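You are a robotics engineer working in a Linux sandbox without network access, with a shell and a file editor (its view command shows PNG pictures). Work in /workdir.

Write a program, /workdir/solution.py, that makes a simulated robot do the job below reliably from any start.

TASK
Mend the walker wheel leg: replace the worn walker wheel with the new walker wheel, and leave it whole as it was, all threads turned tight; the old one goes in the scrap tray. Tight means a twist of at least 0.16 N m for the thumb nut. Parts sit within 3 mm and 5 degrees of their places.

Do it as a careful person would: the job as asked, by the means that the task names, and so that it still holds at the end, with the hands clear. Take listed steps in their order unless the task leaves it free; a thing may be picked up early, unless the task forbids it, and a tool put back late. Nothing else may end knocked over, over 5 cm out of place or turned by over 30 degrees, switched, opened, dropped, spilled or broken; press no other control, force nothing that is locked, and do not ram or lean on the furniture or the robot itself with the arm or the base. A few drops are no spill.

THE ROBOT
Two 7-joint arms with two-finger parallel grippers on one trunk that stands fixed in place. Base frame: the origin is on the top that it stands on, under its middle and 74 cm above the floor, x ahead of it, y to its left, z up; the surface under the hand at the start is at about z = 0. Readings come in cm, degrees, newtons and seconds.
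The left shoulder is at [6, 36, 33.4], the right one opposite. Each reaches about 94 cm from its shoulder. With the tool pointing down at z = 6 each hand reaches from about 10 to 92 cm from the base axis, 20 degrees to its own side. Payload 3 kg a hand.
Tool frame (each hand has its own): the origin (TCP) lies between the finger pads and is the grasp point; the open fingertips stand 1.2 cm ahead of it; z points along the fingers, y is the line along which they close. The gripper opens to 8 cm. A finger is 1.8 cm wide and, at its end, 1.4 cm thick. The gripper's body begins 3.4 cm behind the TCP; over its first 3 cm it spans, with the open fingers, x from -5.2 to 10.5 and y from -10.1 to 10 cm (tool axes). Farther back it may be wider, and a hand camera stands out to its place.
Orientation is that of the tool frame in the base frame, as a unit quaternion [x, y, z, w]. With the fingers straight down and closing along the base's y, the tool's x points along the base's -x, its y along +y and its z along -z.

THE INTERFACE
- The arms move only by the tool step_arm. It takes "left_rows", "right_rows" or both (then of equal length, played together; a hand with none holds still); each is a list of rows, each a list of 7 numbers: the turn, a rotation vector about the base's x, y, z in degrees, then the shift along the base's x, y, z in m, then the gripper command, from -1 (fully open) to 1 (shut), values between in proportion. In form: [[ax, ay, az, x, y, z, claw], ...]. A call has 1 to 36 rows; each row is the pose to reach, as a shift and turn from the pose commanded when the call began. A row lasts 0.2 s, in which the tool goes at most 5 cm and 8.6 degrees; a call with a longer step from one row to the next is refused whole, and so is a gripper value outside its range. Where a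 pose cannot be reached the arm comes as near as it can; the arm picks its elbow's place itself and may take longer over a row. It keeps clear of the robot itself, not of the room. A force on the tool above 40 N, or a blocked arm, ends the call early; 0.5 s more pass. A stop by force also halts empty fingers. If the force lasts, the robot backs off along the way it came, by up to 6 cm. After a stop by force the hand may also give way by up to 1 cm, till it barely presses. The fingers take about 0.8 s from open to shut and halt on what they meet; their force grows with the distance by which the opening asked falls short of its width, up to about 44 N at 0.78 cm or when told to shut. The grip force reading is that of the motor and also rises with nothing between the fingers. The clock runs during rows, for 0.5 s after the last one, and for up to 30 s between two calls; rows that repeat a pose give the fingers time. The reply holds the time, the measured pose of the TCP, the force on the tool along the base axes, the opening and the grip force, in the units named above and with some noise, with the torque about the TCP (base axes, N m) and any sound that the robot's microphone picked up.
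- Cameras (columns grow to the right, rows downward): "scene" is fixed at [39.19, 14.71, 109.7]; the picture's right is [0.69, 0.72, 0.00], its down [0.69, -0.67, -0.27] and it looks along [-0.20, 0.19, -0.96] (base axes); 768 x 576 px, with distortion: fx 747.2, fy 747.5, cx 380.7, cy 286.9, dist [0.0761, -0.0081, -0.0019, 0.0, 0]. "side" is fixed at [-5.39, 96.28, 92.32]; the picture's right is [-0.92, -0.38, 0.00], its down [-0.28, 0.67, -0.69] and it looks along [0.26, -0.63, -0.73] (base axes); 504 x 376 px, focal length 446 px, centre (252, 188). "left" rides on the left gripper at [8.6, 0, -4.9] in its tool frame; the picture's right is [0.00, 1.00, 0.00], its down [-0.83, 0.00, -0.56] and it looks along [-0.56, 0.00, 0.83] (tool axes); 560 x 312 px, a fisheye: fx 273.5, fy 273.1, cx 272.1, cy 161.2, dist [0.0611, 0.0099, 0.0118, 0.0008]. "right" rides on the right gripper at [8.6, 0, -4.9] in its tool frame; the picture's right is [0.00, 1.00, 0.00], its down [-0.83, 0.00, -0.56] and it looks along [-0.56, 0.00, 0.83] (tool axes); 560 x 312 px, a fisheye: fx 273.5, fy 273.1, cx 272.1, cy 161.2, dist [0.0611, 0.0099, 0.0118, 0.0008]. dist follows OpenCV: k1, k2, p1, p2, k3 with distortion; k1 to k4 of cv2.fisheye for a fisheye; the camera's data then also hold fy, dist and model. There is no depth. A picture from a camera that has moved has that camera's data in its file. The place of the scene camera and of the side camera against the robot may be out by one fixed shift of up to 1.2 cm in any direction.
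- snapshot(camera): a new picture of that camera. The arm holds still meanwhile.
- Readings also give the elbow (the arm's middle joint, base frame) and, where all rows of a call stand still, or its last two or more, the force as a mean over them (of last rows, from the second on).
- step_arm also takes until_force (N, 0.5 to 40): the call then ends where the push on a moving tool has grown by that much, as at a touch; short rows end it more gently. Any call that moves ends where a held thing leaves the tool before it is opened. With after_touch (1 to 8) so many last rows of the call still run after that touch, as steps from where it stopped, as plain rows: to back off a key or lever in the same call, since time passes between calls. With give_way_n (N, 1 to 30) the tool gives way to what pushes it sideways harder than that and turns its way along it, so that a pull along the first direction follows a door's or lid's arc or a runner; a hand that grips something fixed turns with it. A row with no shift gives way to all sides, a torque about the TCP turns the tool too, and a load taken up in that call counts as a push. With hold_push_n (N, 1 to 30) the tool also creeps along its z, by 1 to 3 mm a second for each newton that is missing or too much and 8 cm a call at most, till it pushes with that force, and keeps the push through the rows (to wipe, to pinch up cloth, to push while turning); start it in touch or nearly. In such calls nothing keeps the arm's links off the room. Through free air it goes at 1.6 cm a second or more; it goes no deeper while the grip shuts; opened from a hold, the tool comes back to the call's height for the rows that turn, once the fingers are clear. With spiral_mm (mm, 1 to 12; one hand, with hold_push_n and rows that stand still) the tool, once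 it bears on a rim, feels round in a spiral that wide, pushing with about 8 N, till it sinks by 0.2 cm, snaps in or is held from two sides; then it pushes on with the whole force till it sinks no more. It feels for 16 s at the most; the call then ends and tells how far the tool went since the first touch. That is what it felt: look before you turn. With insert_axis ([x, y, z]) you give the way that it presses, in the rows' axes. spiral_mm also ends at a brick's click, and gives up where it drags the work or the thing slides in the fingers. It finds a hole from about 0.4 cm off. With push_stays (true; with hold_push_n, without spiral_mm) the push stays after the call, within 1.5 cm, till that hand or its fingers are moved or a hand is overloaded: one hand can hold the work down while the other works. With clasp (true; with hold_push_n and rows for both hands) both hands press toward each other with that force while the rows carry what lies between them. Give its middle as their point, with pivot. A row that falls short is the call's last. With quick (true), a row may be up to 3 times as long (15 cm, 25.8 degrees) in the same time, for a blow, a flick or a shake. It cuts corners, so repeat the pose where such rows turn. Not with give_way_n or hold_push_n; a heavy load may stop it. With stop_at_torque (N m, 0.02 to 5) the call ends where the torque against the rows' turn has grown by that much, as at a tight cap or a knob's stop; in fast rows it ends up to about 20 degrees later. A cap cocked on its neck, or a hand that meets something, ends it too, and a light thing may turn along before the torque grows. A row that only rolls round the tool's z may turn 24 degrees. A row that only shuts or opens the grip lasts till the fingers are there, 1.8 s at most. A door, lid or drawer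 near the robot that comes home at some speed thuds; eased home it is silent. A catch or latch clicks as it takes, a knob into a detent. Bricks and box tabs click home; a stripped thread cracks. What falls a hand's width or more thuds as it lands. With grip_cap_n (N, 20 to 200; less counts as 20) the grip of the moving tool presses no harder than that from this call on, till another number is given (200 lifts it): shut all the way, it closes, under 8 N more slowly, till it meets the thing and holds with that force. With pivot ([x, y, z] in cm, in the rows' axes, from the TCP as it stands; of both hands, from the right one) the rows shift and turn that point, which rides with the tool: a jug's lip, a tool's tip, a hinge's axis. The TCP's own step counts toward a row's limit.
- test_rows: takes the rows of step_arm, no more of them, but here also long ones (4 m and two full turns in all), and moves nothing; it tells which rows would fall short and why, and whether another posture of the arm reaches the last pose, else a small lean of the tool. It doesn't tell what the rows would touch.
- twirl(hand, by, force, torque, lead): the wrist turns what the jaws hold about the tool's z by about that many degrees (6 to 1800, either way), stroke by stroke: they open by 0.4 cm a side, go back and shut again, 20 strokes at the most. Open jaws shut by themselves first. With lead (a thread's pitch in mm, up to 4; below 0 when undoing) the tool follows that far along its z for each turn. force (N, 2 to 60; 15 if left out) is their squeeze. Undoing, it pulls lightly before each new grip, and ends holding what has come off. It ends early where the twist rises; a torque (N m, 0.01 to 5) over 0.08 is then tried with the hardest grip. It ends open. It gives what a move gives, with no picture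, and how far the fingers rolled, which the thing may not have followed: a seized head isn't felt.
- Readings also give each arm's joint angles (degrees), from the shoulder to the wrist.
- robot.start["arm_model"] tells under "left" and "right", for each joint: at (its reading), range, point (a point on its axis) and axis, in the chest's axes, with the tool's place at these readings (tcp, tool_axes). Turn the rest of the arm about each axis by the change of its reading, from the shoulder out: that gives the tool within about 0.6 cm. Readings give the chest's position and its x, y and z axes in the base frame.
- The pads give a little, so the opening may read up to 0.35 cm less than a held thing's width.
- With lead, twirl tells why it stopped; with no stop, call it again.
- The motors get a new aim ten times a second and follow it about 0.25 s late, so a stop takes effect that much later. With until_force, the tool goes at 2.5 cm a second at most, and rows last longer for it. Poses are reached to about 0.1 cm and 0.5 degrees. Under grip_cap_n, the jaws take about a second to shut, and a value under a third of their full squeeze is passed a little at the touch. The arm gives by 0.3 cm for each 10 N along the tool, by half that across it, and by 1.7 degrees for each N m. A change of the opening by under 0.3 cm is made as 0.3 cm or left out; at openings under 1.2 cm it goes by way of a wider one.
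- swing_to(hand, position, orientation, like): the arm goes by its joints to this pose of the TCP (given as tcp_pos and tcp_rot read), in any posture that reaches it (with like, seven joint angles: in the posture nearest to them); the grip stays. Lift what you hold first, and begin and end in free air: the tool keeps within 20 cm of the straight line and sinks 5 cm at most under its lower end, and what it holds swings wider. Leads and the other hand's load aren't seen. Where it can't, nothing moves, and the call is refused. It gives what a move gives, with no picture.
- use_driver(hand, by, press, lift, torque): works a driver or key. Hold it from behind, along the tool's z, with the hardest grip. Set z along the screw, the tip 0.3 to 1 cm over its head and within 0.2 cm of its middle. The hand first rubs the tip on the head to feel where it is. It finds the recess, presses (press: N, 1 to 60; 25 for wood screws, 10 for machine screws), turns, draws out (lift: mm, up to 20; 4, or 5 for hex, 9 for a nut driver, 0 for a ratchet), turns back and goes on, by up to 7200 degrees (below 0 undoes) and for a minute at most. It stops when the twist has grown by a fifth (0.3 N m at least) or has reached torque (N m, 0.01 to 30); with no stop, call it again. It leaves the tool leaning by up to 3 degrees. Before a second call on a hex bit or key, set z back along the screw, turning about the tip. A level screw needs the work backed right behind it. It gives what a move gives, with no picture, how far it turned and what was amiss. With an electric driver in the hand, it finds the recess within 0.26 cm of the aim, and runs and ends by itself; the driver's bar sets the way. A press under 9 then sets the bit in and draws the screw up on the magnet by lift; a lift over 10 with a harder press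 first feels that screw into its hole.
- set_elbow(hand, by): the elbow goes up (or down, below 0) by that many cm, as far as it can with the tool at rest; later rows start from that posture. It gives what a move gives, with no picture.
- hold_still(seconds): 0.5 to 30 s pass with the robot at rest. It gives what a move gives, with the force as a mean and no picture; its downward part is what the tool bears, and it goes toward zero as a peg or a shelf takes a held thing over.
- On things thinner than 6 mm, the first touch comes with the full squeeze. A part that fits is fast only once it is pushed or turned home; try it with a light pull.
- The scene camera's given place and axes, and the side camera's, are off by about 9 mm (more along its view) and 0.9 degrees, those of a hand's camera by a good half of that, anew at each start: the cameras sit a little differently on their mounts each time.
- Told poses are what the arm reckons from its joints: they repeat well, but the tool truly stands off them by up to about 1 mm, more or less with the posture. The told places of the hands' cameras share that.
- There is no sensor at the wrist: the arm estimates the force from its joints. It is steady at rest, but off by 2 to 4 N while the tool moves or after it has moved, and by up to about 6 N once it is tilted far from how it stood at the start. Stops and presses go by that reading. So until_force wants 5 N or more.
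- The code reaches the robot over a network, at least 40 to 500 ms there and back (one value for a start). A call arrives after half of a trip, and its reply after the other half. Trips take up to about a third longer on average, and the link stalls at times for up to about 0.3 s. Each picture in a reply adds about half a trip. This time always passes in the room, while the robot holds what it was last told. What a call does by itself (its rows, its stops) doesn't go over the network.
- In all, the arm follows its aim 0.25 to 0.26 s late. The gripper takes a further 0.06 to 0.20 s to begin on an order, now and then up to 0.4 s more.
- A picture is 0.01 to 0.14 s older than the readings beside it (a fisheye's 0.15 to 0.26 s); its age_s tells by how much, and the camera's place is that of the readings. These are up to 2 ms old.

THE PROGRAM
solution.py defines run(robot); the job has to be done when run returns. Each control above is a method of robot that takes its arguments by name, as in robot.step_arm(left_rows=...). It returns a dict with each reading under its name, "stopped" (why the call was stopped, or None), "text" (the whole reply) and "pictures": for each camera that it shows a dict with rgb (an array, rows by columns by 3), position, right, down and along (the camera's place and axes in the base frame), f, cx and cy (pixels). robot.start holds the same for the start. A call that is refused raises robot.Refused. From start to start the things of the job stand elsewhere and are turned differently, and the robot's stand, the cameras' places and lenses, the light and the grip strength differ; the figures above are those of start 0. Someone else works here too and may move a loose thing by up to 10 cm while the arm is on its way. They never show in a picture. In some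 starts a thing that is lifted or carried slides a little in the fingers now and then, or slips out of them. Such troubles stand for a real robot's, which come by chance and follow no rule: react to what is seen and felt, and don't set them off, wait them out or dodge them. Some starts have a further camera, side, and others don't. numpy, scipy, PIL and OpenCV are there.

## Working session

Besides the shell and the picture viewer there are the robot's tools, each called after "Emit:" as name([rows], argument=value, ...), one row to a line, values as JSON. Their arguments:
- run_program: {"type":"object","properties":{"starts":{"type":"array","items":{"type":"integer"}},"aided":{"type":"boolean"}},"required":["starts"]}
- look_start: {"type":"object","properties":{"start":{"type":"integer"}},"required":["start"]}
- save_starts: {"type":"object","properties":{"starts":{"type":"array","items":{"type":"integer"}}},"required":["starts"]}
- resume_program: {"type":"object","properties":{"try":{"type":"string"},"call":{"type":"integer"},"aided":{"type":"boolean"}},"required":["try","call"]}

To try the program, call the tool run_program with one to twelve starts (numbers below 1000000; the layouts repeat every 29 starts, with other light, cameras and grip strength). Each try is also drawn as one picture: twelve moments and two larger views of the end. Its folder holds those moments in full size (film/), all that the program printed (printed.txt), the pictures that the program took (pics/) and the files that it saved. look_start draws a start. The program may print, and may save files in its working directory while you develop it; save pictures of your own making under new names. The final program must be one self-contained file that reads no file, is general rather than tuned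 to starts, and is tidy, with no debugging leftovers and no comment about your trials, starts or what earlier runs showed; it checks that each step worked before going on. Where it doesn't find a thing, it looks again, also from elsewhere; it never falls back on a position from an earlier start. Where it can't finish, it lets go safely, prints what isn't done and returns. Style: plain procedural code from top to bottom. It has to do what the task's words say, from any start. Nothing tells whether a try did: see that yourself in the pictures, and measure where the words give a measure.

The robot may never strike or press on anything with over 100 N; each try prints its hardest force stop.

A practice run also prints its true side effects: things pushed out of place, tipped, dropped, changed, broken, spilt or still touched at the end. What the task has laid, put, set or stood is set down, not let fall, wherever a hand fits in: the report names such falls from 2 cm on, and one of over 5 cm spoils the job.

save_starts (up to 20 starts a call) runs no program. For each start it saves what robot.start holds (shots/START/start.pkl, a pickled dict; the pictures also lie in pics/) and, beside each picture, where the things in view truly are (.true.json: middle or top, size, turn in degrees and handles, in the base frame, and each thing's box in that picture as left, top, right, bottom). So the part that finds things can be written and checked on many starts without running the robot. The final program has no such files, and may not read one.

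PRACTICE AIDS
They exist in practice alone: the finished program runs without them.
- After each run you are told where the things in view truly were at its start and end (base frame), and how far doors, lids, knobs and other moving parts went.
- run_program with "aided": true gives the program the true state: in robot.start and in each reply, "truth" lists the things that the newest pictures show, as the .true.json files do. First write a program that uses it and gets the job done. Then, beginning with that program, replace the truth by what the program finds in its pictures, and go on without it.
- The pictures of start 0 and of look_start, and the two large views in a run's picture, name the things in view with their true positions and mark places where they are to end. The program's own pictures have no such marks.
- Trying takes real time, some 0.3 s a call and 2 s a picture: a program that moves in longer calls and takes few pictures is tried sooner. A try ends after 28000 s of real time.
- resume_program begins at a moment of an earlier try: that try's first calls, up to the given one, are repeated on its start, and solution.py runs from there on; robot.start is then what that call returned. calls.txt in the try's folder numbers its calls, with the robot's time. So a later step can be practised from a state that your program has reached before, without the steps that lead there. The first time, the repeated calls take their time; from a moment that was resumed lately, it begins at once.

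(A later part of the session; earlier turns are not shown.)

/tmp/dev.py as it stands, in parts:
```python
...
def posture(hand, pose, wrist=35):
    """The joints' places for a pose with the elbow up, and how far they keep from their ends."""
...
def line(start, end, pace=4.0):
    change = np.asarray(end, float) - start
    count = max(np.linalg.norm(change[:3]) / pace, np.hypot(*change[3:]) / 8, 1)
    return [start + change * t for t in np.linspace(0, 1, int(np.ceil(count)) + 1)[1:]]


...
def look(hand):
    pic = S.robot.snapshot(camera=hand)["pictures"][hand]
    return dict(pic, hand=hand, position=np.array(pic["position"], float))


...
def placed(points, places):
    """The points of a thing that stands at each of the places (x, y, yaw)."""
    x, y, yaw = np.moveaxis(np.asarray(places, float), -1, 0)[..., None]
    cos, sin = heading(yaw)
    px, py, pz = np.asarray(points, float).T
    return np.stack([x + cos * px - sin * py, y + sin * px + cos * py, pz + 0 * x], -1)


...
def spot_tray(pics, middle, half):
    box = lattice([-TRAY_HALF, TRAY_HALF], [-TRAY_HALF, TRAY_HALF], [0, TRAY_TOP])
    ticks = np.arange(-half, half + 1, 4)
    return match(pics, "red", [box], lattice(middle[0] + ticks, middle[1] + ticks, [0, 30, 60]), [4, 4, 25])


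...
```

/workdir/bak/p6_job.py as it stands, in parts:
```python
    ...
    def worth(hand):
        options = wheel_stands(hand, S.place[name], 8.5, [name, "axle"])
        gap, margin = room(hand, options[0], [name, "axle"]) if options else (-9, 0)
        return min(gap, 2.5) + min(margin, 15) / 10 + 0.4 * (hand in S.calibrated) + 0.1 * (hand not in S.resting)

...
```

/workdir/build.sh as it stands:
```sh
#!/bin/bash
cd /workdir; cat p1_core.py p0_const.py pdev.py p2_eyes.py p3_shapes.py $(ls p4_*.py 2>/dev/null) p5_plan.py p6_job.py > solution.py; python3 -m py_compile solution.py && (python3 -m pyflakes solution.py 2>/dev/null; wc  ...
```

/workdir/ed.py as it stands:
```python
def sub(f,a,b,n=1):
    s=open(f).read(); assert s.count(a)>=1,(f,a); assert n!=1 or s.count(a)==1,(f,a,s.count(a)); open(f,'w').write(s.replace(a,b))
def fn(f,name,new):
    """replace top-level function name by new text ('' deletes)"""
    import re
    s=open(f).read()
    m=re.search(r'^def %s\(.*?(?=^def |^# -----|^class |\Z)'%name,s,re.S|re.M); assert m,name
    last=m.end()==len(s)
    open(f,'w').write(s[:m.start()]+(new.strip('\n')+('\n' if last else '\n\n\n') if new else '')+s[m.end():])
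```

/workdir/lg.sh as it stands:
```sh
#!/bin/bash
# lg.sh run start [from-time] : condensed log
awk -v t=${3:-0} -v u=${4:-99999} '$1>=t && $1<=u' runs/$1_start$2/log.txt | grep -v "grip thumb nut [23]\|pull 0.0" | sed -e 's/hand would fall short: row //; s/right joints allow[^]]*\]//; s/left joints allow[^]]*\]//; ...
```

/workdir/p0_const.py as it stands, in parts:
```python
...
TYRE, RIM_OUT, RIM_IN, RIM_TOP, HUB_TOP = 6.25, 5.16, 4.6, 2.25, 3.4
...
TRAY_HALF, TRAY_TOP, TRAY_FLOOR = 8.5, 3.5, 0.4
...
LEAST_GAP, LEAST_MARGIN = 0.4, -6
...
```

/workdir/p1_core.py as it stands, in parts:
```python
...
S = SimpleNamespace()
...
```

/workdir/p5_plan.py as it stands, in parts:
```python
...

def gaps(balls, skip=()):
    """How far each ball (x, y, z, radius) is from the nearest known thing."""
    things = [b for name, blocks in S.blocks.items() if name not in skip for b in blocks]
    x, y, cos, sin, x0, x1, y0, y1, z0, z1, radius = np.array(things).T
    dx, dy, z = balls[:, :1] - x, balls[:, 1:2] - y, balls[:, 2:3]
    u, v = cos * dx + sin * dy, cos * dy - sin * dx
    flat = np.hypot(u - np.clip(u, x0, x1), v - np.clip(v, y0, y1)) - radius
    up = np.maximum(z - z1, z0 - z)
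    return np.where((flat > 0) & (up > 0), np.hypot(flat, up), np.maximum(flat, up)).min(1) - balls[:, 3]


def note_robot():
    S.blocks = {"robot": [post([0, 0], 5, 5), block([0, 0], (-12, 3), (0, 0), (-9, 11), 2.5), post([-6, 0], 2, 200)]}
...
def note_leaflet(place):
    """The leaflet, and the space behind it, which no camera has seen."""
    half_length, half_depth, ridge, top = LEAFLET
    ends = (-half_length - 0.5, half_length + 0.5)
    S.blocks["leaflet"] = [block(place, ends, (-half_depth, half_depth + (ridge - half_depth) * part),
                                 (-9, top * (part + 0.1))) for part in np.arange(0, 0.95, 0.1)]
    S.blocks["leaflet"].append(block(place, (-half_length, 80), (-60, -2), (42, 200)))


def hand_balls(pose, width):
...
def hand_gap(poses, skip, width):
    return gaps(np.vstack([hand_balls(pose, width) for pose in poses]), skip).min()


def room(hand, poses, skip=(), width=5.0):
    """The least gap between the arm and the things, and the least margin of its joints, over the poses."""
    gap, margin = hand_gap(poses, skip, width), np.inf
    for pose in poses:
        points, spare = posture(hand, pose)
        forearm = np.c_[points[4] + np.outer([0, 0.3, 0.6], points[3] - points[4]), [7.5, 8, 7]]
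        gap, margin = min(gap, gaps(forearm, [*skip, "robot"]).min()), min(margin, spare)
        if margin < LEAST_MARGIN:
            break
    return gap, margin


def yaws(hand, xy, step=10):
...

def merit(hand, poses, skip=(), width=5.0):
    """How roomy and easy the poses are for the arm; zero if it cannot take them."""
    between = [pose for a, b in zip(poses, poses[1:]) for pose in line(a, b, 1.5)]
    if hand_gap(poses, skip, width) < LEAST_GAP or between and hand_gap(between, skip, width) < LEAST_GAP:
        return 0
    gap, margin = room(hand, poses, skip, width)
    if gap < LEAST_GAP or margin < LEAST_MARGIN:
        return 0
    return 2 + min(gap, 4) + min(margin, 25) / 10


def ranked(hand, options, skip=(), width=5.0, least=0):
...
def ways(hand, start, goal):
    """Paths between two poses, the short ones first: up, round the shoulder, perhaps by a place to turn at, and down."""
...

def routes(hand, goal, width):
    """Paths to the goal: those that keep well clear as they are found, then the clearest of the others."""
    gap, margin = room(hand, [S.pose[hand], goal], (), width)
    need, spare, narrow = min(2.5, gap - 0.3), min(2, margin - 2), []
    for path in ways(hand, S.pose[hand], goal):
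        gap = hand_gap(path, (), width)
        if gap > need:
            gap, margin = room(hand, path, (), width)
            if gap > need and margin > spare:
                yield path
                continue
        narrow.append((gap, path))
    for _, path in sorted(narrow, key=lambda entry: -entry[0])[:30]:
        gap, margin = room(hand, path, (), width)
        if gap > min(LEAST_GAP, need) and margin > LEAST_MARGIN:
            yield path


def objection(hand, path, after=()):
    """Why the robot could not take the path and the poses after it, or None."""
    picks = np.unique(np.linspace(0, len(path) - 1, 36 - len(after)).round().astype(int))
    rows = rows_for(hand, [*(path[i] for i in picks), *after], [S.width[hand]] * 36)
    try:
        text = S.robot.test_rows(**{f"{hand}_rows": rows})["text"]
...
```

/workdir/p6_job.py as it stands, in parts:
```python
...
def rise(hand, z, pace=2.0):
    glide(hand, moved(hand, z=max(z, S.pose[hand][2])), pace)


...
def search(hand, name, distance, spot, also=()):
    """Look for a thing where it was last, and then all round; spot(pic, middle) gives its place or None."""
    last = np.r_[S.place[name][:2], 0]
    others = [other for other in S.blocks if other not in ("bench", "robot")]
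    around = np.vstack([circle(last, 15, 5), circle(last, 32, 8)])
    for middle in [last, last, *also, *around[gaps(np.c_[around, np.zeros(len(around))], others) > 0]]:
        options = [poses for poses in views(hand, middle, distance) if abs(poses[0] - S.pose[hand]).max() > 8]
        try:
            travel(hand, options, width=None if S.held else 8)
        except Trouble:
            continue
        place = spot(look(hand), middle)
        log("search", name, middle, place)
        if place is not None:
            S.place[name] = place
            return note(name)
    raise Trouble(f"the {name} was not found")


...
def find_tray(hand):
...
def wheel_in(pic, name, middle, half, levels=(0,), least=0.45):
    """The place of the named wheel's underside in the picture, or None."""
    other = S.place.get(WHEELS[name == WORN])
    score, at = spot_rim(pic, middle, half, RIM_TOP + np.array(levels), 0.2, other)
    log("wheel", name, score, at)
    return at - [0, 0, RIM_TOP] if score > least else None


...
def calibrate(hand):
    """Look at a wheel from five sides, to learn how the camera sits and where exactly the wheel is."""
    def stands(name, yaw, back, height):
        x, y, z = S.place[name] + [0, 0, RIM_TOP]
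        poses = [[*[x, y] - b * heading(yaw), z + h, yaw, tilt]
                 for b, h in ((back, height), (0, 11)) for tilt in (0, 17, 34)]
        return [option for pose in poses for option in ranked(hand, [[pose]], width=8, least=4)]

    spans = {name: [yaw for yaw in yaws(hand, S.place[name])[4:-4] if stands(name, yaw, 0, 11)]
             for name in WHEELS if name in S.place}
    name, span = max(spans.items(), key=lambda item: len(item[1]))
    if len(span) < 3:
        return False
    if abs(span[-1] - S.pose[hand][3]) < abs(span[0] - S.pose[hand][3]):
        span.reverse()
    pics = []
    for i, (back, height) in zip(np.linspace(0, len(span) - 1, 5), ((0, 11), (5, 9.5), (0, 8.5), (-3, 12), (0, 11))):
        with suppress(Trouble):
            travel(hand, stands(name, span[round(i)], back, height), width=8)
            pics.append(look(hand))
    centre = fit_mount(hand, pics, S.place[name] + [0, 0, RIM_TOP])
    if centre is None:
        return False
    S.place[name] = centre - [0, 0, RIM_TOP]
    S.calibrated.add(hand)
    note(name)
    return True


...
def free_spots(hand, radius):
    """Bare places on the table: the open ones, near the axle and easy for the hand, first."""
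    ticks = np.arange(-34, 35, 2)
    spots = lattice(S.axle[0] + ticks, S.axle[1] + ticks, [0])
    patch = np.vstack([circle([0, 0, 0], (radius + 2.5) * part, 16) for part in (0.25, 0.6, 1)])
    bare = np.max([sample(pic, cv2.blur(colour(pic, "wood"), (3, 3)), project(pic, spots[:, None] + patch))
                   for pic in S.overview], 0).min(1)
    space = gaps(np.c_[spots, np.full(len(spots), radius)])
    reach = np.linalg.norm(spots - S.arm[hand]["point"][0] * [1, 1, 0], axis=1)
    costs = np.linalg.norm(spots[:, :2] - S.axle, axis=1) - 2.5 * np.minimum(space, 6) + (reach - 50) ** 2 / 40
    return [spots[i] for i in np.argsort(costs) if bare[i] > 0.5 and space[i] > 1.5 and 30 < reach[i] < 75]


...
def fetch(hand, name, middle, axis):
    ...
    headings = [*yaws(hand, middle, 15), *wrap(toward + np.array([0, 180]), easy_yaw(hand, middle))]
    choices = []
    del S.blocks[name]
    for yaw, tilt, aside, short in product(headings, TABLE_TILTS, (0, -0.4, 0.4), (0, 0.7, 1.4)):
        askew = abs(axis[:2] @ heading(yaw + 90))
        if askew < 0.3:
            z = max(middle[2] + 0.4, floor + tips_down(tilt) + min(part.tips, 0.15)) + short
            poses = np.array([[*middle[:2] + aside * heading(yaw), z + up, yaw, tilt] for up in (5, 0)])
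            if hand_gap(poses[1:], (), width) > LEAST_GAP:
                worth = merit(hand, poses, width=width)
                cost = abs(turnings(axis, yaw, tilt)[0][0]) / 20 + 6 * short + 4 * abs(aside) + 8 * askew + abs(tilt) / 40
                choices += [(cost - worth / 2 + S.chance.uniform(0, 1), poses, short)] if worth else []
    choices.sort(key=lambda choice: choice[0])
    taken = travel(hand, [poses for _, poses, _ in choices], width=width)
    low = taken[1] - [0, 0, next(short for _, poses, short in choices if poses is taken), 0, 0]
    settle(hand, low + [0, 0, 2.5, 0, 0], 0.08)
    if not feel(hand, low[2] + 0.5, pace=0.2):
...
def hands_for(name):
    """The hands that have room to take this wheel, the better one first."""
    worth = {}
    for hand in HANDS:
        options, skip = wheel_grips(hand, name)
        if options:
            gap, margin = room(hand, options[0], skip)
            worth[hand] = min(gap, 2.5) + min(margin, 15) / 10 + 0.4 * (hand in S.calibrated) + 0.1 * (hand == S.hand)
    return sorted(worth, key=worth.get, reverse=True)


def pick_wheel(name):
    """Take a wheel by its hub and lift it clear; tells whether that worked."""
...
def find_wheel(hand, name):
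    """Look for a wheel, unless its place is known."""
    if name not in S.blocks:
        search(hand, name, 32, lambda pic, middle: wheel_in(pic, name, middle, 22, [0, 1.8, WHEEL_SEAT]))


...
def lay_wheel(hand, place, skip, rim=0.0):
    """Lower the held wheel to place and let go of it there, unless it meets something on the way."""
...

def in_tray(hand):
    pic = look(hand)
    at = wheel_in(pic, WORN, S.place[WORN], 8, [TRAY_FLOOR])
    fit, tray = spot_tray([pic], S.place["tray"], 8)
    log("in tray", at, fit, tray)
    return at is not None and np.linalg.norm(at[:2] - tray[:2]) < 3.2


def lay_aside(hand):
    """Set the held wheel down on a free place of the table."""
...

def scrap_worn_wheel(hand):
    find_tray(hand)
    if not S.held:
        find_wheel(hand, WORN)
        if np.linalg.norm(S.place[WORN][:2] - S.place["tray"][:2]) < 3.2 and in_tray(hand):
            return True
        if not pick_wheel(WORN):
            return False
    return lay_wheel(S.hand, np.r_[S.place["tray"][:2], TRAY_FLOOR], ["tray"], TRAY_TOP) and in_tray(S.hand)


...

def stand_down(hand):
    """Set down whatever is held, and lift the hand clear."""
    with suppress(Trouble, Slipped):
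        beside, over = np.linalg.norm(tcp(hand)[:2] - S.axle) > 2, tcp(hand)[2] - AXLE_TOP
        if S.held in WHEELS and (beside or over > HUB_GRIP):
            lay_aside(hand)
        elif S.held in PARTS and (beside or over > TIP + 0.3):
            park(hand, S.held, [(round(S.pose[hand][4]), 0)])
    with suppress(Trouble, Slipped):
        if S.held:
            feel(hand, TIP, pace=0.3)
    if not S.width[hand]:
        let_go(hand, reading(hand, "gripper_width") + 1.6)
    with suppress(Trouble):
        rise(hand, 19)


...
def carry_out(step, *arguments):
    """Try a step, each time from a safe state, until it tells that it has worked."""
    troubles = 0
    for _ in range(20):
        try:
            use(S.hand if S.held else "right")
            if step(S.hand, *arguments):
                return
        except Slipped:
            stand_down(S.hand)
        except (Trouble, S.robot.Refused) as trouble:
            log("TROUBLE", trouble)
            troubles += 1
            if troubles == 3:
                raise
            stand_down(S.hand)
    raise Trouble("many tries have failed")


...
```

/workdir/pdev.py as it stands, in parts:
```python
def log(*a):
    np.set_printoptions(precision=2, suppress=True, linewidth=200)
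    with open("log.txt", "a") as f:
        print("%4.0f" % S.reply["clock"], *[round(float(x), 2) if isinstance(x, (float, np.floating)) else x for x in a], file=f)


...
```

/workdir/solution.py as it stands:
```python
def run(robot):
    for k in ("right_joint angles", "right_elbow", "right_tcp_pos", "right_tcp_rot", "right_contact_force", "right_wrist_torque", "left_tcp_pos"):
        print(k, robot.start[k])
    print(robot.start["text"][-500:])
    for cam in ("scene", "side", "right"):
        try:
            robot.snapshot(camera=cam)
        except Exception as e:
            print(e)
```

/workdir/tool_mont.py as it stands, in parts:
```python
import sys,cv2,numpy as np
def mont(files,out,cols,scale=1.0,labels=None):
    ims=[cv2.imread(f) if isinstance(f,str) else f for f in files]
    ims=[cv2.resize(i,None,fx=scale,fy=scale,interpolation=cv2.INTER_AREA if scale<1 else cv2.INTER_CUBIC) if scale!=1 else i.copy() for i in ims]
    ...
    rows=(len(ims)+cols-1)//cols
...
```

```bash
cd /workdir && python3 - <<'EOF'
from ed import *
fn('p5_plan.py','gaps','''
def gaps(balls, skip=()):
    """How far each ball (x, y, z, radius) is from each known thing, in the order of S.blocks."""
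    x, y, cos, sin, x0, x1, y0, y1, z0, z1, radius = np.vstack(list(S.blocks.values())).T
    dx, dy, z = balls[:, :1] - x, balls[:, 1:2] - y, balls[:, 2:3]
    u, v = cos * dx + sin * dy, cos * dy - sin * dx
    flat = np.hypot(u - np.clip(u, x0, x1), v - np.clip(v, y0, y1)) - radius
    up = np.maximum(z - z1, z0 - z)
    apart = np.where((flat > 0) & (up > 0), np.hypot(flat, up), np.maximum(flat, up)) - balls[:, 3:]
    firsts = np.cumsum([0, *map(len, S.blocks.values())])[:-1]
    return np.where([name in skip for name in S.blocks], 999, np.minimum.reduceat(apart, firsts, 1))
''')
fn('p5_plan.py','hand_gap','''
def hand_gaps(poses, skip, width):
    return gaps(np.vstack([hand_balls(pose, width) for pose in poses]), skip).min(0)
''')
fn('p5_plan.py','room','''
def room(hand, poses, skip=(), width=5.0):
    """The least gap between the arm and each thing, and the least margin of its joints, over the poses."""
    forearm, margin = [], np.inf
    for pose in poses:
        points, spare = posture(hand, pose)
        forearm.append(np.c_[points[4] + np.outer([0, 0.3, 0.6], points[3] - points[4]), [7.5, 8, 7]])
        margin = min(margin, spare)
        if margin < LEAST_MARGIN:
            break
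    return np.minimum(hand_gaps(poses, skip, width), gaps(np.vstack(forearm), [*skip, "robot"]).min(0)), margin
''')
fn('p5_plan.py','merit','''
def merit(hand, poses, skip=(), width=5.0):
    """How roomy and easy the poses are for the arm; zero if it cannot take them."""
    between = [pose for a, b in zip(poses, poses[1:]) for pose in line(a, b, 1.5)]
    if any(len(some) and hand_gaps(some, skip, width).min() < LEAST_GAP for some in (poses, between)):
        return 0
    apart, margin = room(hand, poses, skip, width)
    if apart.min() < LEAST_GAP or margin < LEAST_MARGIN:
        return 0
    return 2 + min(*apart, 4) + min(margin, 25) / 10
''')
fn('p5_plan.py','routes','''
def routes(hand, goal, width):
    """Paths to the goal: those that keep well clear as they are found, then the clearest of the others.

    Well clear of a thing is 2.5 cm, or nearly as far as the two ends keep from it.
    """
    apart, margin = room(hand, [S.pose[hand], goal], (), width)
    wanted, needed = np.minimum(apart - 0.3, 2.5), np.minimum(apart - 0.3, LEAST_GAP)
    spare, narrow = min(2, margin - 2), []
    for path in ways(hand, S.pose[hand], goal):
        apart, margin = hand_gaps(path, (), width), 0
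        if all(apart > wanted):
            apart, margin = room(hand, path, (), width)
        if all(apart > wanted) and margin > spare:
            yield path
        elif all(apart > needed) and margin > LEAST_MARGIN:
            narrow.append((min(apart - wanted), path))
    for _, path in sorted(narrow, key=lambda entry: -entry[0])[:60]:
        apart, margin = room(hand, path, (), width)
        if all(apart > needed) and margin > LEAST_MARGIN:
            log("narrow", list(S.blocks)[np.argmin(apart - wanted)], apart[np.argmin(apart - wanted)], min(apart - wanted), margin)
            yield path
''')
sub('p5_plan.py','ends = (-half_length - 0.5, half_length + 0.5)','ends = (-half_length - 1.5, half_length + 1.5)')
sub('p6_job.py','np.zeros(len(around))], others) > 0]]','np.zeros(len(around))], others).min(1) > 0]]')
sub('p6_job.py','space = gaps(np.c_[spots, np.full(len(spots), radius)])','space = gaps(np.c_[spots, np.full(len(spots), radius)]).min(1)')
sub('p6_job.py','if hand_gap(poses[1:], (), width) > LEAST_GAP:','if hand_gaps(poses[1:], (), width).min() > LEAST_GAP:')
sub('p6_job.py','''            gap, margin = room(hand, options[0], skip)
            worth[hand] = min(gap, 2.5) +''','''            apart, margin = room(hand, options[0], skip)
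            worth[hand] = min(*apart, 2.5) +''')
fn('p6_job.py','in_tray','''
def in_tray(hand):
    """Whether the worn wheel lies between the tray's walls."""
    pic = look(hand)
    at = wheel_in(pic, WORN, S.place[WORN], 8, [TRAY_FLOOR])
    _, tray = spot_tray([pic], S.place["tray"], 8)
    log("in tray", at, tray)
    return at is not None and abs(placed([at - tray], [0, 0, -tray[2]])[0, :2]).max() < TRAY_HALF - TYRE
''')
fn('p6_job.py','scrap_worn_wheel','''
def scrap_worn_wheel(hand):
    find_tray(hand)
    if not S.held:
        find_wheel(hand, WORN)
        if not pick_wheel(WORN):
            return np.linalg.norm(S.place[WORN][:2] - S.place["tray"][:2]) < TYRE and in_tray(S.hand)
    return lay_wheel(S.hand, np.r_[S.place["tray"][:2], TRAY_FLOOR], ["tray"], TRAY_TOP) and in_tray(S.hand)
''')
sub('p6_job.py','''    stand_down(S.hand)
    if not steps:
        print("Done.")''','''    stand_down(S.hand, 19 if steps else 28)
    if not steps:
        print("Done.")''')
sub('p6_job.py','def stand_down(hand):','def stand_down(hand, z=19):')
sub('p6_job.py','''    with suppress(Trouble):
        rise(hand, 19)
''','''    with suppress(Trouble):
        rise(hand, z)
''')
EOF
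./build.sh; cat off.py | head -60
```

```text
1622 solution.py
import pickle,types,time,numpy as np
import solution as M
from solution import *
np.set_printoptions(precision=2,suppress=True,linewidth=200)
M.log=print
def setup(s):
    st=pickle.load(open(f'/workdir/shots/{s%29}/start.pkl','rb'))
    begin(types.SimpleNamespace(start=st)); note_robot()
def which(hand,pose,width=5):
    b=hand_balls(np.array(pose,float),width)
    out={}
    for k in S.blocks:
        g=gaps(b,[n for n in S.blocks if n!=k]); out[k]=(round(g.min(),1),int(g.argmin()))
    return out,round(posture(hand,np.array(pose,float))[1],1)
```

Emit:
run_program(starts=[163,164,165,166,167,168,169,170,171,172,173,174])

```text
start 163: the program ran to its end; ended at 754 s after 357 calls; force stops 0; side effects: none; picture: runs/040_start163/film.png
truly, at the start (base frame, cm): new walker wheel middle [22.5, -18.0, 1.7], turned -148.0 degrees; spacer bush middle [36.0, 14.0, 10.5], turned -90.0 degrees; axle washer middle [36.0, 14.0, 11.3], turned -90.0 degrees; thumb nut middle [36.0, 14.0, 12.2], turned -90.0 degrees; axle cap middle [36.0, 14.0, 14.1], turned -90.0 degrees; worn walker wheel middle [36.0, 14.0, 8.1], turned -90.0 degrees; scrap top [45.5, -7.8, 0.4], turned -61.0 degrees; wheel leaflet middle [60.5, 30.2, 13.3], turned -86.0 degrees; peg board middle [23.5, 30.0, 0.9], turned -90.0 degrees; scrap tray middle [45.5, -7.8, 1.8], turned -61.0 degrees
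truly, at the end (base frame, cm): new walker wheel middle [36.0, 14.0, 8.1], turned -148.0 degrees; spacer bush middle [36.0, 14.0, 10.5], turned -111.0 degrees; axle washer middle [36.0, 14.1, 11.3], turned -23.0 degrees; thumb nut middle [36.0, 14.0, 12.2], turned 45.0 degrees; axle cap middle [36.0, 14.0, 14.1], turned -120.0 degrees; worn walker wheel middle [45.4, -7.8, 2.1], turned -93.0 degrees; scrap top [45.5, -7.8, 0.4], turned -61.0 degrees; peg board middle [23.5, 30.0, 0.9], turned -90.0 degrees; wheel leaflet middle [60.5, 30.2, 13.3], turned -86.0 degrees; scrap tray middle [45.5, -7.8, 1.8], turned -61.0 degrees
Done.

start 164: the program ran to its end; ended at 738 s after 405 calls; force stops 0; side effects: none; picture: runs/040_start164/film.png
truly, at the start (base frame, cm): new walker wheel middle [20.9, -25.8, 1.7], turned 86.0 degrees; spacer bush middle [36.0, -6.0, 10.5], turned -90.0 degrees; axle washer middle [36.0, -6.0, 11.3], turned -90.0 degrees; thumb nut middle [36.0, -6.0, 12.2], turned -90.0 degrees; axle cap middle [36.0, -6.0, 14.1], turned -90.0 degrees; worn walker wheel middle [36.0, -6.0, 8.1], turned -90.0 degrees; scrap top [49.0, -29.1, 0.4], turned -116.0 degrees; wheel leaflet middle [54.7, 5.4, 13.3], turned -90.0 degrees; tablet stand middle [78.1, 31.7, 54.5], turned 85.0 degrees; tablet computer middle [79.8, 31.6, 57.1], turned 85.0 degrees; scrap tray middle [49.0, -29.1, 1.8], turned -116.0 degrees; knurled knob middle [41.0, -51.0, 1.0], turned -90.0 degrees
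truly, at the end (base frame, cm): new walker wheel middle [36.0, -6.0, 8.1], turned 93.0 degrees; spacer bush middle [36.0, -5.9, 10.5], turned -74.0 degrees; axle washer middle [36.0, -6.0, 11.3], turned 145.0 degrees; thumb nut middle [36.0, -6.0, 12.2], turned 136.0 degrees; axle cap middle [36.0, -6.0, 14.1], turned 75.0 degrees; worn walker wheel middle [48.9, -29.1, 2.1], turned 155.0 degrees; scrap top [49.0, -29.1, 0.4], turned -116.0 degrees; wheel leaflet middle [54.7, 5.4, 13.3], turned -90.0 degrees; peg board middle [23.5, 10.0, 0.9], turned -90.0 degrees; scrap tray middle [49.0, -29.1, 1.8], turned -116.0 degrees
Done.

start 165: the program ran to its end; ended at 692 s after 386 calls; force stops 0; side effects: none; picture: runs/040_start165/film.png
truly, at the start (base frame, cm): new walker wheel middle [18.3, -14.4, 1.7], turned -38.0 degrees; spacer bush middle [36.0, 4.0, 10.5], turned -90.0 degrees; axle washer middle [36.0, 4.0, 11.3], turned -90.0 degrees; thumb nut middle [36.0, 4.0, 12.2], turned -90.0 degrees; axle cap middle [36.0, 4.0, 14.1], turned -90.0 degrees; worn walker wheel middle [36.0, 4.0, 8.1], turned -90.0 degrees; scrap top [51.9, -19.2, 0.4], turned -89.0 degrees; wheel leaflet middle [59.6, 17.3, 13.3], turned -85.0 degrees; tablet stand middle [78.1, 41.7, 54.5], turned 85.0 degrees; tablet computer middle [79.8, 41.6, 57.1], turned 85.0 degrees; scrap tray middle [51.9, -19.2, 1.8], turned -89.0 degrees; knurled knob middle [41.0, -41.0, 1.0], turned -90.0 degrees
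truly, at the end (base frame, cm): new walker wheel middle [36.1, 4.0, 8.1], turned -35.0 degrees; spacer bush middle [36.1, 4.0, 10.5], turned -58.0 degrees; axle washer middle [36.0, 4.1, 11.3], turned -75.0 degrees; thumb nut middle [36.0, 4.0, 12.2], turned -60.0 degrees; axle cap middle [36.0, 4.0, 14.1], turned -92.0 degrees; worn walker wheel middle [51.9, -19.2, 2.1], turned -93.0 degrees; scrap top [51.9, -19.2, 0.4], turned -89.0 degrees; wheel leaflet middle [59.6, 17.3, 13.3], turned -85.0 degrees; peg board middle [23.5, 20.0, 0.9], turned -90.0 degrees; scrap tray middle [51.9, -19.2, 1.8], turned -89.0 degrees
Done.

start 166: the program ran to its end; ended at 576 s after 381 calls; force stops 0; side effects: none; picture: runs/040_start166/film.png
truly, at the start (base frame, cm): new walker wheel middle [17.2, 2.3, 1.7], turned -35.0 degrees; spacer bush middle [31.0, 9.0, 10.5], turned -90.0 degrees; axle washer middle [31.0, 9.0, 11.3], turned -90.0 degrees; thumb nut middle [31.0, 9.0, 12.2], turned -90.0 degrees; axle cap middle [31.0, 9.0, 14.1], turned -90.0 degrees; worn walker wheel middle [31.0, 9.0, 8.1], turned -90.0 degrees; scrap top [36.4, -17.6, 0.4], turned -98.0 degrees; wheel leaflet middle [50.6, 27.7, 13.3], turned -92.0 degrees; scrap tray middle [36.4, -17.6, 1.8], turned -98.0 degrees; knurled knob middle [36.0, -36.0, 1.0], turned -90.0 degrees; peg board middle [18.5, 25.0, 0.9], turned -90.0 degrees
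truly, at the end (base frame, cm): new walker wheel middle [31.0, 9.1, 8.1], turned -38.0 degrees; spacer bush middle [31.0, 9.1, 10.5], turned -53.0 degrees; axle washer middle [31.0, 9.1, 11.3], turned -96.0 degrees; thumb nut middle [31.0, 9.0, 12.2], turned -84.0 degrees; axle cap middle [31.0, 9.0, 14.1], turned 167.0 degrees; worn walker wheel middle [36.4, -17.7, 2.1], turned -100.0 degrees; scrap top [36.4, -17.6, 0.4], turned -98.0 degrees; wheel leaflet middle [50.6, 27.7, 13.3], turned -92.0 degrees; peg board middle [18.5, 25.0, 0.9], turned -90.0 degrees; scrap tray middle [36.4, -17.6, 1.8], turned -98.0 degrees
Done.

start 167: the program ran to its end; ended at 620 s after 334 calls; force stops 0; side effects: none; picture: runs/040_start167/film.png
truly, at the start (base frame, cm): new walker wheel middle [16.8, 7.4, 1.7], turned 91.0 degrees; spacer bush middle [31.0, 14.0, 10.5], turned -90.0 degrees; axle washer middle [31.0, 14.0, 11.3], turned -90.0 degrees; thumb nut middle [31.0, 14.0, 12.2], turned -90.0 degrees; axle cap middle [31.0, 14.0, 14.1], turned -90.0 degrees; worn walker wheel middle [31.0, 14.0, 8.1], turned -90.0 degrees; scrap top [38.3, -5.8, 0.4], turned -111.0 degrees; wheel leaflet middle [53.0, 34.7, 13.3], turned -95.0 degrees; scrap tray middle [38.3, -5.8, 1.8], turned -111.0 degrees
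truly, at the end (base frame, cm): new walker wheel middle [31.1, 14.0, 8.1], turned 88.0 degrees; spacer bush middle [31.0, 14.1, 10.5], turned 145.0 degrees; axle washer middle [31.0, 14.1, 11.3], turned -94.0 degrees; thumb nut middle [31.0, 14.0, 12.2], turned 68.0 degrees; axle cap middle [31.0, 14.0, 14.1], turned -121.0 degrees; worn walker wheel middle [38.3, -5.8, 2.1], turned -90.0 degrees; scrap top [38.3, -5.8, 0.4], turned -111.0 degrees; peg board middle [18.5, 30.0, 0.9], turned -90.0 degrees; scrap tray middle [38.3, -5.8, 1.8], turned -111.0 degrees; wheel leaflet middle [53.0, 34.7, 13.3], turned -95.0 degrees
Done.

start 168: the program ran to its end; ended at 951 s after 458 calls; force stops 0; side effects: none; picture: runs/040_start168/film.png
truly, at the start (base frame, cm): new walker wheel middle [11.1, -21.2, 1.7], turned -156.0 degrees; spacer bush middle [36.0, -1.0, 10.5], turned -90.0 degrees; axle washer middle [36.0, -1.0, 11.3], turned -90.0 degrees; thumb nut middle [36.0, -1.0, 12.2], turned -90.0 degrees; axle cap middle [36.0, -1.0, 14.1], turned -90.0 degrees; worn walker wheel middle [36.0, -1.0, 8.1], turned -90.0 degrees; scrap top [32.7, -16.6, 0.4], turned -101.0 degrees; wheel leaflet middle [55.4, 13.4, 13.3], turned -89.0 degrees; knurled knob middle [41.0, -46.0, 1.0], turned -90.0 degrees; scrap tray middle [32.7, -16.6, 1.8], turned -101.0 degrees
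truly, at the end (base frame, cm): new walker wheel middle [36.0, -1.0, 8.1], turned 12.0 degrees; spacer bush middle [36.0, -1.0, 10.5], turned -48.0 degrees; axle washer middle [36.1, -1.0, 11.3], turned 44.0 degrees; thumb nut middle [36.0, -1.0, 12.2], turned 58.0 degrees; axle cap middle [36.0, -1.0, 14.1], turned -95.0 degrees; worn walker wheel middle [32.6, -16.6, 2.1], turned -117.0 degrees; scrap top [32.7, -16.6, 0.4], turned -101.0 degrees; wheel leaflet middle [55.4, 13.4, 13.3], turned -89.0 degrees; scrap tray middle [32.7, -16.6, 1.8], turned -101.0 degrees; peg board middle [23.5, 15.0, 0.9], turned -90.0 degrees
Done.

start 169: the program ran to its end; ended at 644 s after 321 calls; force stops 0; side effects: none; picture: runs/040_start169/film.png
truly, at the start (base frame, cm): new walker wheel middle [5.9, -18.8, 1.7], turned 86.0 degrees; spacer bush middle [36.0, 4.0, 10.5], turned -90.0 degrees; axle washer middle [36.0, 4.0, 11.3], turned -90.0 degrees; thumb nut middle [36.0, 4.0, 12.2], turned -90.0 degrees; axle cap middle [36.0, 4.0, 14.1], turned -90.0 degrees; worn walker wheel middle [36.0, 4.0, 8.1], turned -90.0 degrees; scrap top [40.6, -22.2, 0.4], turned -105.0 degrees; wheel leaflet middle [57.7, 18.2, 13.3], turned -95.0 degrees; knurled knob middle [41.0, -41.0, 1.0], turned -90.0 degrees; cup wheel middle [41.5, -55.5, 1.5], turned -50.0 degrees; scrap tray middle [40.6, -22.2, 1.8], turned -105.0 degrees; window lid middle [33.0, -42.5, 1.2], turned -90.0 degrees
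truly, at the end (base frame, cm): new walker wheel middle [36.0, 4.0, 8.1], turned 89.0 degrees; spacer bush middle [36.1, 4.0, 10.5], turned -25.0 degrees; axle washer middle [36.0, 4.1, 11.3], turned -90.0 degrees; thumb nut middle [36.0, 4.0, 12.2], turned -109.0 degrees; axle cap middle [36.0, 4.0, 14.1], turned -74.0 degrees; worn walker wheel middle [40.6, -22.4, 2.1], turned -91.0 degrees; scrap top [40.6, -22.2, 0.4], turned -105.0 degrees; wheel leaflet middle [57.7, 18.2, 13.3], turned -95.0 degrees; peg board middle [23.5, 20.0, 0.9], turned -90.0 degrees; scrap tray middle [40.6, -22.2, 1.8], turned -105.0 degrees
Done.

start 170: the program ran to its end; ended at 638 s after 348 calls; force stops 1, the hardest at 40 N; side effects: none; picture: runs/040_start170/film.png
truly, at the start (base frame, cm): new walker wheel middle [15.5, -8.1, 1.7], turned -127.0 degrees; spacer bush middle [36.0, 14.0, 10.5], turned -90.0 degrees; axle washer middle [36.0, 14.0, 11.3], turned -90.0 degrees; thumb nut middle [36.0, 14.0, 12.2], turned -90.0 degrees; axle cap middle [36.0, 14.0, 14.1], turned -90.0 degrees; worn walker wheel middle [36.0, 14.0, 8.1], turned -90.0 degrees; scrap top [39.9, -12.7, 0.4], turned -119.0 degrees; wheel leaflet middle [58.2, 23.9, 13.3], turned -92.0 degrees; scrap tray middle [39.9, -12.7, 1.8], turned -119.0 degrees
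truly, at the end (base frame, cm): new walker wheel middle [36.0, 14.0, 8.1], turned -125.0 degrees; spacer bush middle [36.0, 14.0, 10.5], turned -99.0 degrees; axle washer middle [36.1, 14.0, 11.3], turned -33.0 degrees; thumb nut middle [36.0, 14.0, 12.2], turned 173.0 degrees; axle cap middle [36.0, 14.0, 14.1], turned -120.0 degrees; worn walker wheel middle [39.9, -12.6, 2.1], turned -94.0 degrees; scrap top [39.9, -12.7, 0.4], turned -119.0 degrees; wheel leaflet middle [58.2, 23.9, 13.3], turned -92.0 degrees; peg board middle [23.5, 30.0, 0.9], turned -90.0 degrees; scrap tray middle [39.9, -12.7, 1.8], turned -119.0 degrees
Done.

start 171: the program ran to its end; ended at 549 s after 320 calls; force stops 0; side effects: none; picture: runs/040_start171/film.png
truly, at the start (base frame, cm): new walker wheel middle [19.5, -14.9, 1.7], turned 172.0 degrees; spacer bush middle [36.0, 4.0, 10.5], turned -90.0 degrees; axle washer middle [36.0, 4.0, 11.3], turned -90.0 degrees; thumb nut middle [36.0, 4.0, 12.2], turned -90.0 degrees; axle cap middle [36.0, 4.0, 14.1], turned -90.0 degrees; worn walker wheel middle [36.0, 4.0, 8.1], turned -90.0 degrees; scrap top [39.0, -14.6, 0.4], turned 7.0 degrees; wheel leaflet middle [61.9, 14.5, 13.3], turned -90.0 degrees; knurled knob middle [41.0, -41.0, 1.0], turned -90.0 degrees; scrap tray middle [39.0, -14.6, 1.8], turned 7.0 degrees; window lid middle [33.0, -42.5, 1.2], turned -90.0 degrees
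truly, at the end (base frame, cm): new walker wheel middle [36.0, 4.0, 8.1], turned 167.0 degrees; spacer bush middle [36.0, 4.0, 10.5], turned -91.0 degrees; axle washer middle [36.1, 4.0, 11.3], turned -74.0 degrees; thumb nut middle [36.0, 4.0, 12.2], turned 27.0 degrees; axle cap middle [36.0, 4.0, 14.1], turned -93.0 degrees; worn walker wheel middle [39.0, -14.5, 2.1], turned -90.0 degrees; scrap top [39.0, -14.6, 0.4], turned 7.0 degrees; scrap tray middle [39.0, -14.6, 1.8], turned 7.0 degrees; wheel leaflet middle [61.9, 14.5, 13.3], turned -90.0 degrees; peg board middle [23.5, 20.0, 0.9], turned -90.0 degrees
Done.

start 172: the program ran to its end; ended at 599 s after 343 calls; force stops 0; side effects: none; picture: runs/040_start172/film.png
truly, at the start (base frame, cm): new walker wheel middle [15.5, -9.0, 1.7], turned -154.0 degrees; spacer bush middle [36.0, 4.0, 10.5], turned -90.0 degrees; axle washer middle [36.0, 4.0, 11.3], turned -90.0 degrees; thumb nut middle [36.0, 4.0, 12.2], turned -90.0 degrees; axle cap middle [36.0, 4.0, 14.1], turned -90.0 degrees; worn walker wheel middle [36.0, 4.0, 8.1], turned -90.0 degrees; scrap top [52.6, -12.1, 0.4], turned -105.0 degrees; wheel leaflet middle [54.9, 26.6, 13.3], turned -91.0 degrees; tablet stand middle [78.1, 41.7, 54.5], turned 85.0 degrees; tablet computer middle [79.8, 41.6, 57.1], turned 85.0 degrees; scrap tray middle [52.6, -12.1, 1.8], turned -105.0 degrees; knurled knob middle [41.0, -41.0, 1.0], turned -90.0 degrees; window lid middle [33.0, -42.5, 1.2], turned -90.0 degrees
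truly, at the end (base frame, cm): new walker wheel middle [36.0, 4.0, 8.1], turned -153.0 degrees; spacer bush middle [36.0, 4.1, 10.5], turned -90.0 degrees; axle washer middle [36.0, 4.0, 11.3], turned -105.0 degrees; thumb nut middle [36.0, 4.0, 12.2], turned 135.0 degrees; axle cap middle [36.0, 4.0, 14.1], turned 74.0 degrees; worn walker wheel middle [52.6, -12.0, 2.1], turned -66.0 degrees; scrap top [52.6, -12.1, 0.4], turned -105.0 degrees; peg board middle [23.5, 20.0, 0.9], turned -90.0 degrees; wheel leaflet middle [54.9, 26.6, 13.3], turned -91.0 degrees; scrap tray middle [52.6, -12.1, 1.8], turned -105.0 degrees
Done.

start 173: the program ran to its end; ended at 569 s after 334 calls; force stops 0; side effects: none; picture: runs/040_start173/film.png
truly, at the start (base frame, cm): new walker wheel middle [17.8, -5.8, 1.7], turned 72.0 degrees; spacer bush middle [36.0, 4.0, 10.5], turned -90.0 degrees; axle washer middle [36.0, 4.0, 11.3], turned -90.0 degrees; thumb nut middle [36.0, 4.0, 12.2], turned -90.0 degrees; axle cap middle [36.0, 4.0, 14.1], turned -90.0 degrees; worn walker wheel middle [36.0, 4.0, 8.1], turned -90.0 degrees; scrap top [39.5, -14.7, 0.4], turned -116.0 degrees; wheel leaflet middle [57.5, 26.0, 13.3], turned -101.0 degrees
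truly, at the end (base frame, cm): new walker wheel middle [36.0, 4.0, 8.1], turned 80.0 degrees; spacer bush middle [36.0, 3.9, 10.5], turned -90.0 degrees; axle washer middle [36.0, 4.1, 11.3], turned 45.0 degrees; thumb nut middle [36.0, 4.0, 12.2], turned 54.0 degrees; axle cap middle [36.0, 4.0, 14.1], turned 165.0 degrees; worn walker wheel middle [39.4, -14.7, 2.1], turned -71.0 degrees; scrap top [39.5, -14.7, 0.4], turned -116.0 degrees; scrap tray middle [39.5, -14.7, 1.8], turned -116.0 degrees; peg board middle [23.5, 20.0, 0.9], turned -90.0 degrees; wheel leaflet middle [57.5, 26.0, 13.3], turned -101.0 degrees
Done.

start 174: the program ran to its end; ended at 573 s after 323 calls; force stops 0; side effects: none; picture: runs/040_start174/film.png
truly, at the start (base frame, cm): new walker wheel middle [4.1, 16.4, 1.7], turned 166.0 degrees; spacer bush middle [31.0, 39.0, 10.5], turned -90.0 degrees; axle washer middle [31.0, 39.0, 11.3], turned -90.0 degrees; thumb nut middle [31.0, 39.0, 12.2], turned -90.0 degrees; axle cap middle [31.0, 39.0, 14.1], turned -90.0 degrees; worn walker wheel middle [31.0, 39.0, 8.1], turned -90.0 degrees; scrap top [25.8, 19.0, 0.4], turned -177.0 degrees; wheel leaflet middle [53.4, 54.6, 13.3], turned -99.0 degrees; knurled knob middle [36.0, -6.0, 1.0], turned -90.0 degrees; window lid middle [28.0, -7.5, 1.2], turned -90.0 degrees; cup wheel middle [36.5, -20.5, 1.5], turned -50.0 degrees; peg board middle [18.5, 55.0, 0.9], turned -90.0 degrees; tablet stand middle [73.1, 76.7, 54.5], turned 85.0 degrees; scrap tray middle [25.8, 19.0, 1.8], turned -177.0 degrees
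truly, at the end (base frame, cm): new walker wheel middle [31.0, 39.0, 8.1], turned 146.0 degrees; spacer bush middle [31.0, 39.0, 10.5], turned 108.0 degrees; axle washer middle [31.0, 39.1, 11.3], turned -76.0 degrees; thumb nut middle [31.0, 39.0, 12.2], turned 136.0 degrees; axle cap middle [31.0, 39.0, 14.1], turned -90.0 degrees; worn walker wheel middle [25.9, 19.0, 2.1], turned -99.0 degrees; scrap top [25.8, 19.0, 0.4], turned -177.0 degrees; wheel leaflet middle [53.4, 54.6, 13.3], turned -99.0 degrees; scrap tray middle [25.8, 19.0, 1.8], turned -177.0 degrees; peg board middle [18.5, 55.0, 0.9], turned -90.0 degrees; tablet stand middle [73.1, 76.7, 54.5], turned 85.0 degrees; tablet computer middle [74.7, 76.6, 57.1], turned 85.0 degrees
Done.
```

```bash
cd /workdir; mkdir -p bak7 && cp p*.py solution.py bak7/; cat > odd.sh <<'EOF'
#!/bin/bash
# odd.sh run : the unusual lines of each log
for f in runs/$1_start*/log.txt; do grep "STOP\|TROUBLE\|SLIP\|narrow\|early\|caught\|spiral\|fetch\|None" $f | grep -v "heard: snap\|heard: pop\| swing \|TEST" | sed -e 's/(the readings are from after the stop)//; s/; the commanded pose is now the measured one//; s/"[a-z]* joints allow[^]]*\]"//; s/  */ /g' | cut -c1-${W:-170} | sed "s|^|$(echo $f | grep -o 'start[0-9]*' | cut -c6-) |"; done
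EOF
chmod +x odd.sh; ./odd.sh 040
```

```text
163  211 STOP stopped in row 25 (right hand): the held thing left the tool [] [27.92 2. 7.46] 0.0
163  211 SLIP thumb nut [27.92 2. 7.46]
164  436 narrow robot 0.82 -0.06 29.89
164  456 fetch washer [ 12.22 21.6 1.27 158.85 -16. ] 0.0 [12.27 21.61 1.45]
165  375 fetch spacer [50.02 -7.67 1.35 77.76 0. ] 0.7 [50.1 -7.67 1.41]
168  289 STOP out of reach ['right hand out of reach, approached as far as the arm can: row 4 (row 4: the arm would meet the other arm; short by 2.6 cm and 0.0 degrees)', ] [
170  181 STOP stopped in row 6 (right hand): the held thing left the tool [] [35.93 13.9 16.59] 0.0
170  181 SLIP thumb nut [35.93 13.9 16.59]
170  202 STOP stopped in row 11 (right hand): the force on the tool passed its limit at 40 N [, 'stops so far: 1, the hardest at 40 N'] [35.98 14.02 13.78] 2.9
170  274 park: early touch [15.95 5.96 2.11]
```

```bash
cd /workdir && W=170 ./lg.sh 040 170 150 300 | grep -v TEST;  grep -A12 "SLIP" runs/040_start170/log.txt | cut -c1-120 | head -0; echo; W=170 ./lg.sh 040 168 260 560 | grep -v TEST; echo; W=170 ./lg.sh 040 164 380 520 | grep -v TEST
```

```text
 179 pull 0.41
 181 STOP stopped in row 6 (right hand): the held thing left the tool; [""] [35.93 13.9 16.59] 0.0
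 181 SLIP thumb nut [35.93 13.9 16.59]
 202 STOP stopped in row 11 (right hand): the force on the tool passed its limit at 40 N ; ["", 'stops so far: 1, the hardest at 40 N'] [35.98 14.02 13.78] 2.9
 204 pull 0.47
 220 parked thumb nut [25.99 1.9 1.53] [92.43 -0.08] 7 0
 231 grip washer 2.6 [36.01 13.94 12.34]
 245 parked washer [13.99 13.91 1.27] [95.93 0. ] 7 0
 257 grip spacer 1.82 [35.95 13.97 11.29]
 274 park: early touch [15.95 5.96 2.11]
 292 parked spacer [32. 1.94 2.08] [70.78 0.07] 5.5 0
 297 tray 0.98 [ 39.81 -12.7 61. ]
 297 search tray [ 39.97 -12.7 0. ] [ 39.81 -12.7 61. ]

 265 grip spacer 1.88 [35.91 -0.98 11.3 ]
 285 parked spacer [13.91 15.02 1.3 ] [36.21 0. ] 7 0
 289 STOP out of reach ['right hand out of reach, approached as far as the arm can: row 4 (row 4: the other arm; 2.6 cm and 0.0 d)', ""] [13.94 15.02 18.57] 3.5
 293 swing [ 41. -32.1 3.5 142.7 2. 69.2 -1.7] None
 298 tray 0.98 [ 32.49 -16.55 -10.25]
 298 search tray [ 32.65 -16.39 0. ] [ 32.49 -16.55 -10.25]
 304 wheel worn wheel 0.92 [35.69 -0.99 8.65]
 304 fit worn wheel [35.78 -0.99 8.65 0.8 0.48] right [35.89 -0.99 19.15 74.51 34. ] [35.89 -0.99 10.15 74.51 34. ]
 314 grip worn wheel 2.75 [35.87 -1.03 10.18]
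 323 held wheel 0.58 [-0.08 0.08 -0.02 0.48 -0.02]
 332 laid [ 32.45 -16.52 0.39] [ 32.49 -16.55 0.4 ]
 335 wheel worn wheel 0.94 [ 32.49 -16.55 2.65]
 335 in tray [ 32.49 -16.55 0.4 ] [ 32.49 -16.55 -10.25]
 370 mount left [ -0.24 -0.01 0.26 0.1 0.17 0.11 32.56 -16.63] 0.17 [0.96 0.94 0.95 0.93 0.95]
 377 wheel new wheel 0.52 [ 11.09 -21.39 2.25]
 377 fit new wheel [ 11.13 -21.25 2.24 -0.03 0.05] left [ 19.09 -20.99 12.75 -239.9 34. ] [ 11.09 -20.99 3.75 -239.9 34. ]
 383 grip new wheel 2.93 [ 11.09 -21.25 3.76]
 392 held wheel 0.49 [-0.17 0.02 -0.15 12.84 25.38]
 400 held wheel 0.47 [ 0.01 -0.05 -0.18 -24. -18.17]
 408 laid [15.95 -7.02 0.25] [15.89 -6.99 0. ]
 432 wheel new wheel 0.5 [14.89 -5.99 2.25]
 432 fit new wheel [14.93 -5.93 2.26 -0.17 0.58] right [23.89 -6.99 12.75 56.18 34. ] [15.89 -6.99 3.75 56.18 34. ]
 440 wheel new wheel 0.48 [14.93 -5.93 2.26]
 440 fit new wheel [14.99 -5.86 2.28 -0.08 1.2 ] right [22.93 -5.93 12.76 18.45 34. ] [14.93 -5.93 3.76 18.45 34. ]
 447 grip new wheel 2.94 [14.97 -5.86 3.74]
 454 held wheel 0.56 [-0.03 0.08 0.01 0.25 0.95]
 471 seat [35.89 -0.94 6.42]
 476 mounted [35.84 -0.93 8.72 0.89 -0.2 ]
 481 part spacer 0.87 [13.78 15.1 0.7 ]
 481 fit spacer [13.72 15.12 0. 0. 0. ] 0.83 0.2 [13.91 15.04 1.2 6.19 0. ]
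 493 ref spacer 1.56 [ 0.01 0.07 -0.08] 0.52 [0.02 1.56 1.64]
 496 grip spacer 1.82 [13.71 15.11 1.5 ]
 504 held [4.38 1.33 0. ] 0.73
 524 parked spacer [13.87 15. 1.48] [35.89 -0.14] 7 0
 530 part spacer 0.91 [13.89 15.03 0.7 ]
 545 pose spacer 0.9 [13.87 15.08 0.61] [ 0.01 -0.01 1. ] 4
 545 search spacer [13.88 15.02 0. ] [13.87 15.08 -0.09]
 558 part spacer 0.88 [13.83 15.04 0.7 ]
 558 fit spacer [13.88 15.06 0. 0. 0. ] 0.88 0.02 [13.87 15.08 1.2 21.25 0. ]

 386 held [2.31 0.6 0. ] 0.52
 393 helix [ 0.15 0.43 -4.6 ] [1.1 0.2 0.1]
 398 down spacer 9.8
 405 part washer 0.73 [15.89 15.93 0.12]
 405 fit washer [15.93 15.93 0. 0. 0. ] 0.52 0.03 [15.91 15.95 1.2 19.21 0. ]
 417 ref washer 1.26 [-0.17 0.04 0.02] 0.38 [-0.04 1.26 1.24]
 418 grip washer 0.0 [16. 15.89 1.26]
 424 part washer 0.92 [12.31 21.48 0.12]
 436 pose washer 0.85 [12.22 21.6 -0.01] [-0.03 -0.02 -1. ] 3
 436 search washer [15.93 15.93 0. ] [12.22 21.6 -0.13]
 436 narrow robot 0.82 -0.06 29.89
 456 fetch washer [ 12.22 21.6 1.27 158.85 -16. ] 0.0 [12.27 21.61 1.45]
 456 grip washer 2.46 [12.29 21.61 1.48]
 475 parked washer [13.93 -6.05 1.47] [150.18 -14.58] 5.5 0
 481 part washer 0.9 [13.64 -6. 0.12]
 492 pose washer 0.82 [13.68 -5.99 0.15] [-0.03 -0.04 1. ] 4
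 492 search washer [13.92 -6.04 0. ] [13.68 -5.99 0.02]
 500 part washer 0.75 [13.67 -6. 0.12]
 500 fit washer [13.67 -6.01 0. 0. 0. ] 0.54 0.02 [ 13.68 -5.99 1.2 120.66 0. ]
 511 ref washer 1.26 [ 0.03 -0.01 -0.07] 0.61 [-0. 1.26 1.33]
 513 grip washer 2.62 [13.71 -5.94 1.26]
 519 held [-0.81 0.47 0. ] 0.59
```

```bash
cd /workdir && d=runs/040_start168; awk '$2>368 && $2<412' $d/calls.txt | tr '\n' ';'; echo; ls $d/pics | grep "left.png" | tr '\n' ' '; W=250 ./lg.sh 040 168 370 410 | grep TEST | head; python3 tool_mont.py m.png 2 1.3 $(ls $d/pics/*left.png | tail -4)
```

```text
179 370.3 s step_arm;180 370.6 s snapshot;181 372.4 s test_rows;182 374.8 s step_arm;183 376.9 s step_arm;184 377.4 s snapshot;185 378.0 s test_rows;186 379.2 s step_arm;187 381.6 s step_arm;188 383.3 s step_arm;189 384.9 s step_arm;190 387.1 s step_arm;191 387.8 s test_rows;192 391.8 s step_arm;193 392.3 s snapshot;194 393.6 s test_rows;195 400.4 s step_arm;196 400.8 s snapshot;197 403.0 s step_arm;198 406.3 s step_arm;199 407.9 s step_arm;200 409.2 s step_arm;201 411.2 s step_arm;202 411.7 s test_rows;
000_left.png 205_left.png 208_left.png 211_left.png 214_left.png 218_left.png 222_left.png 232_left.png 235_left.png 
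```

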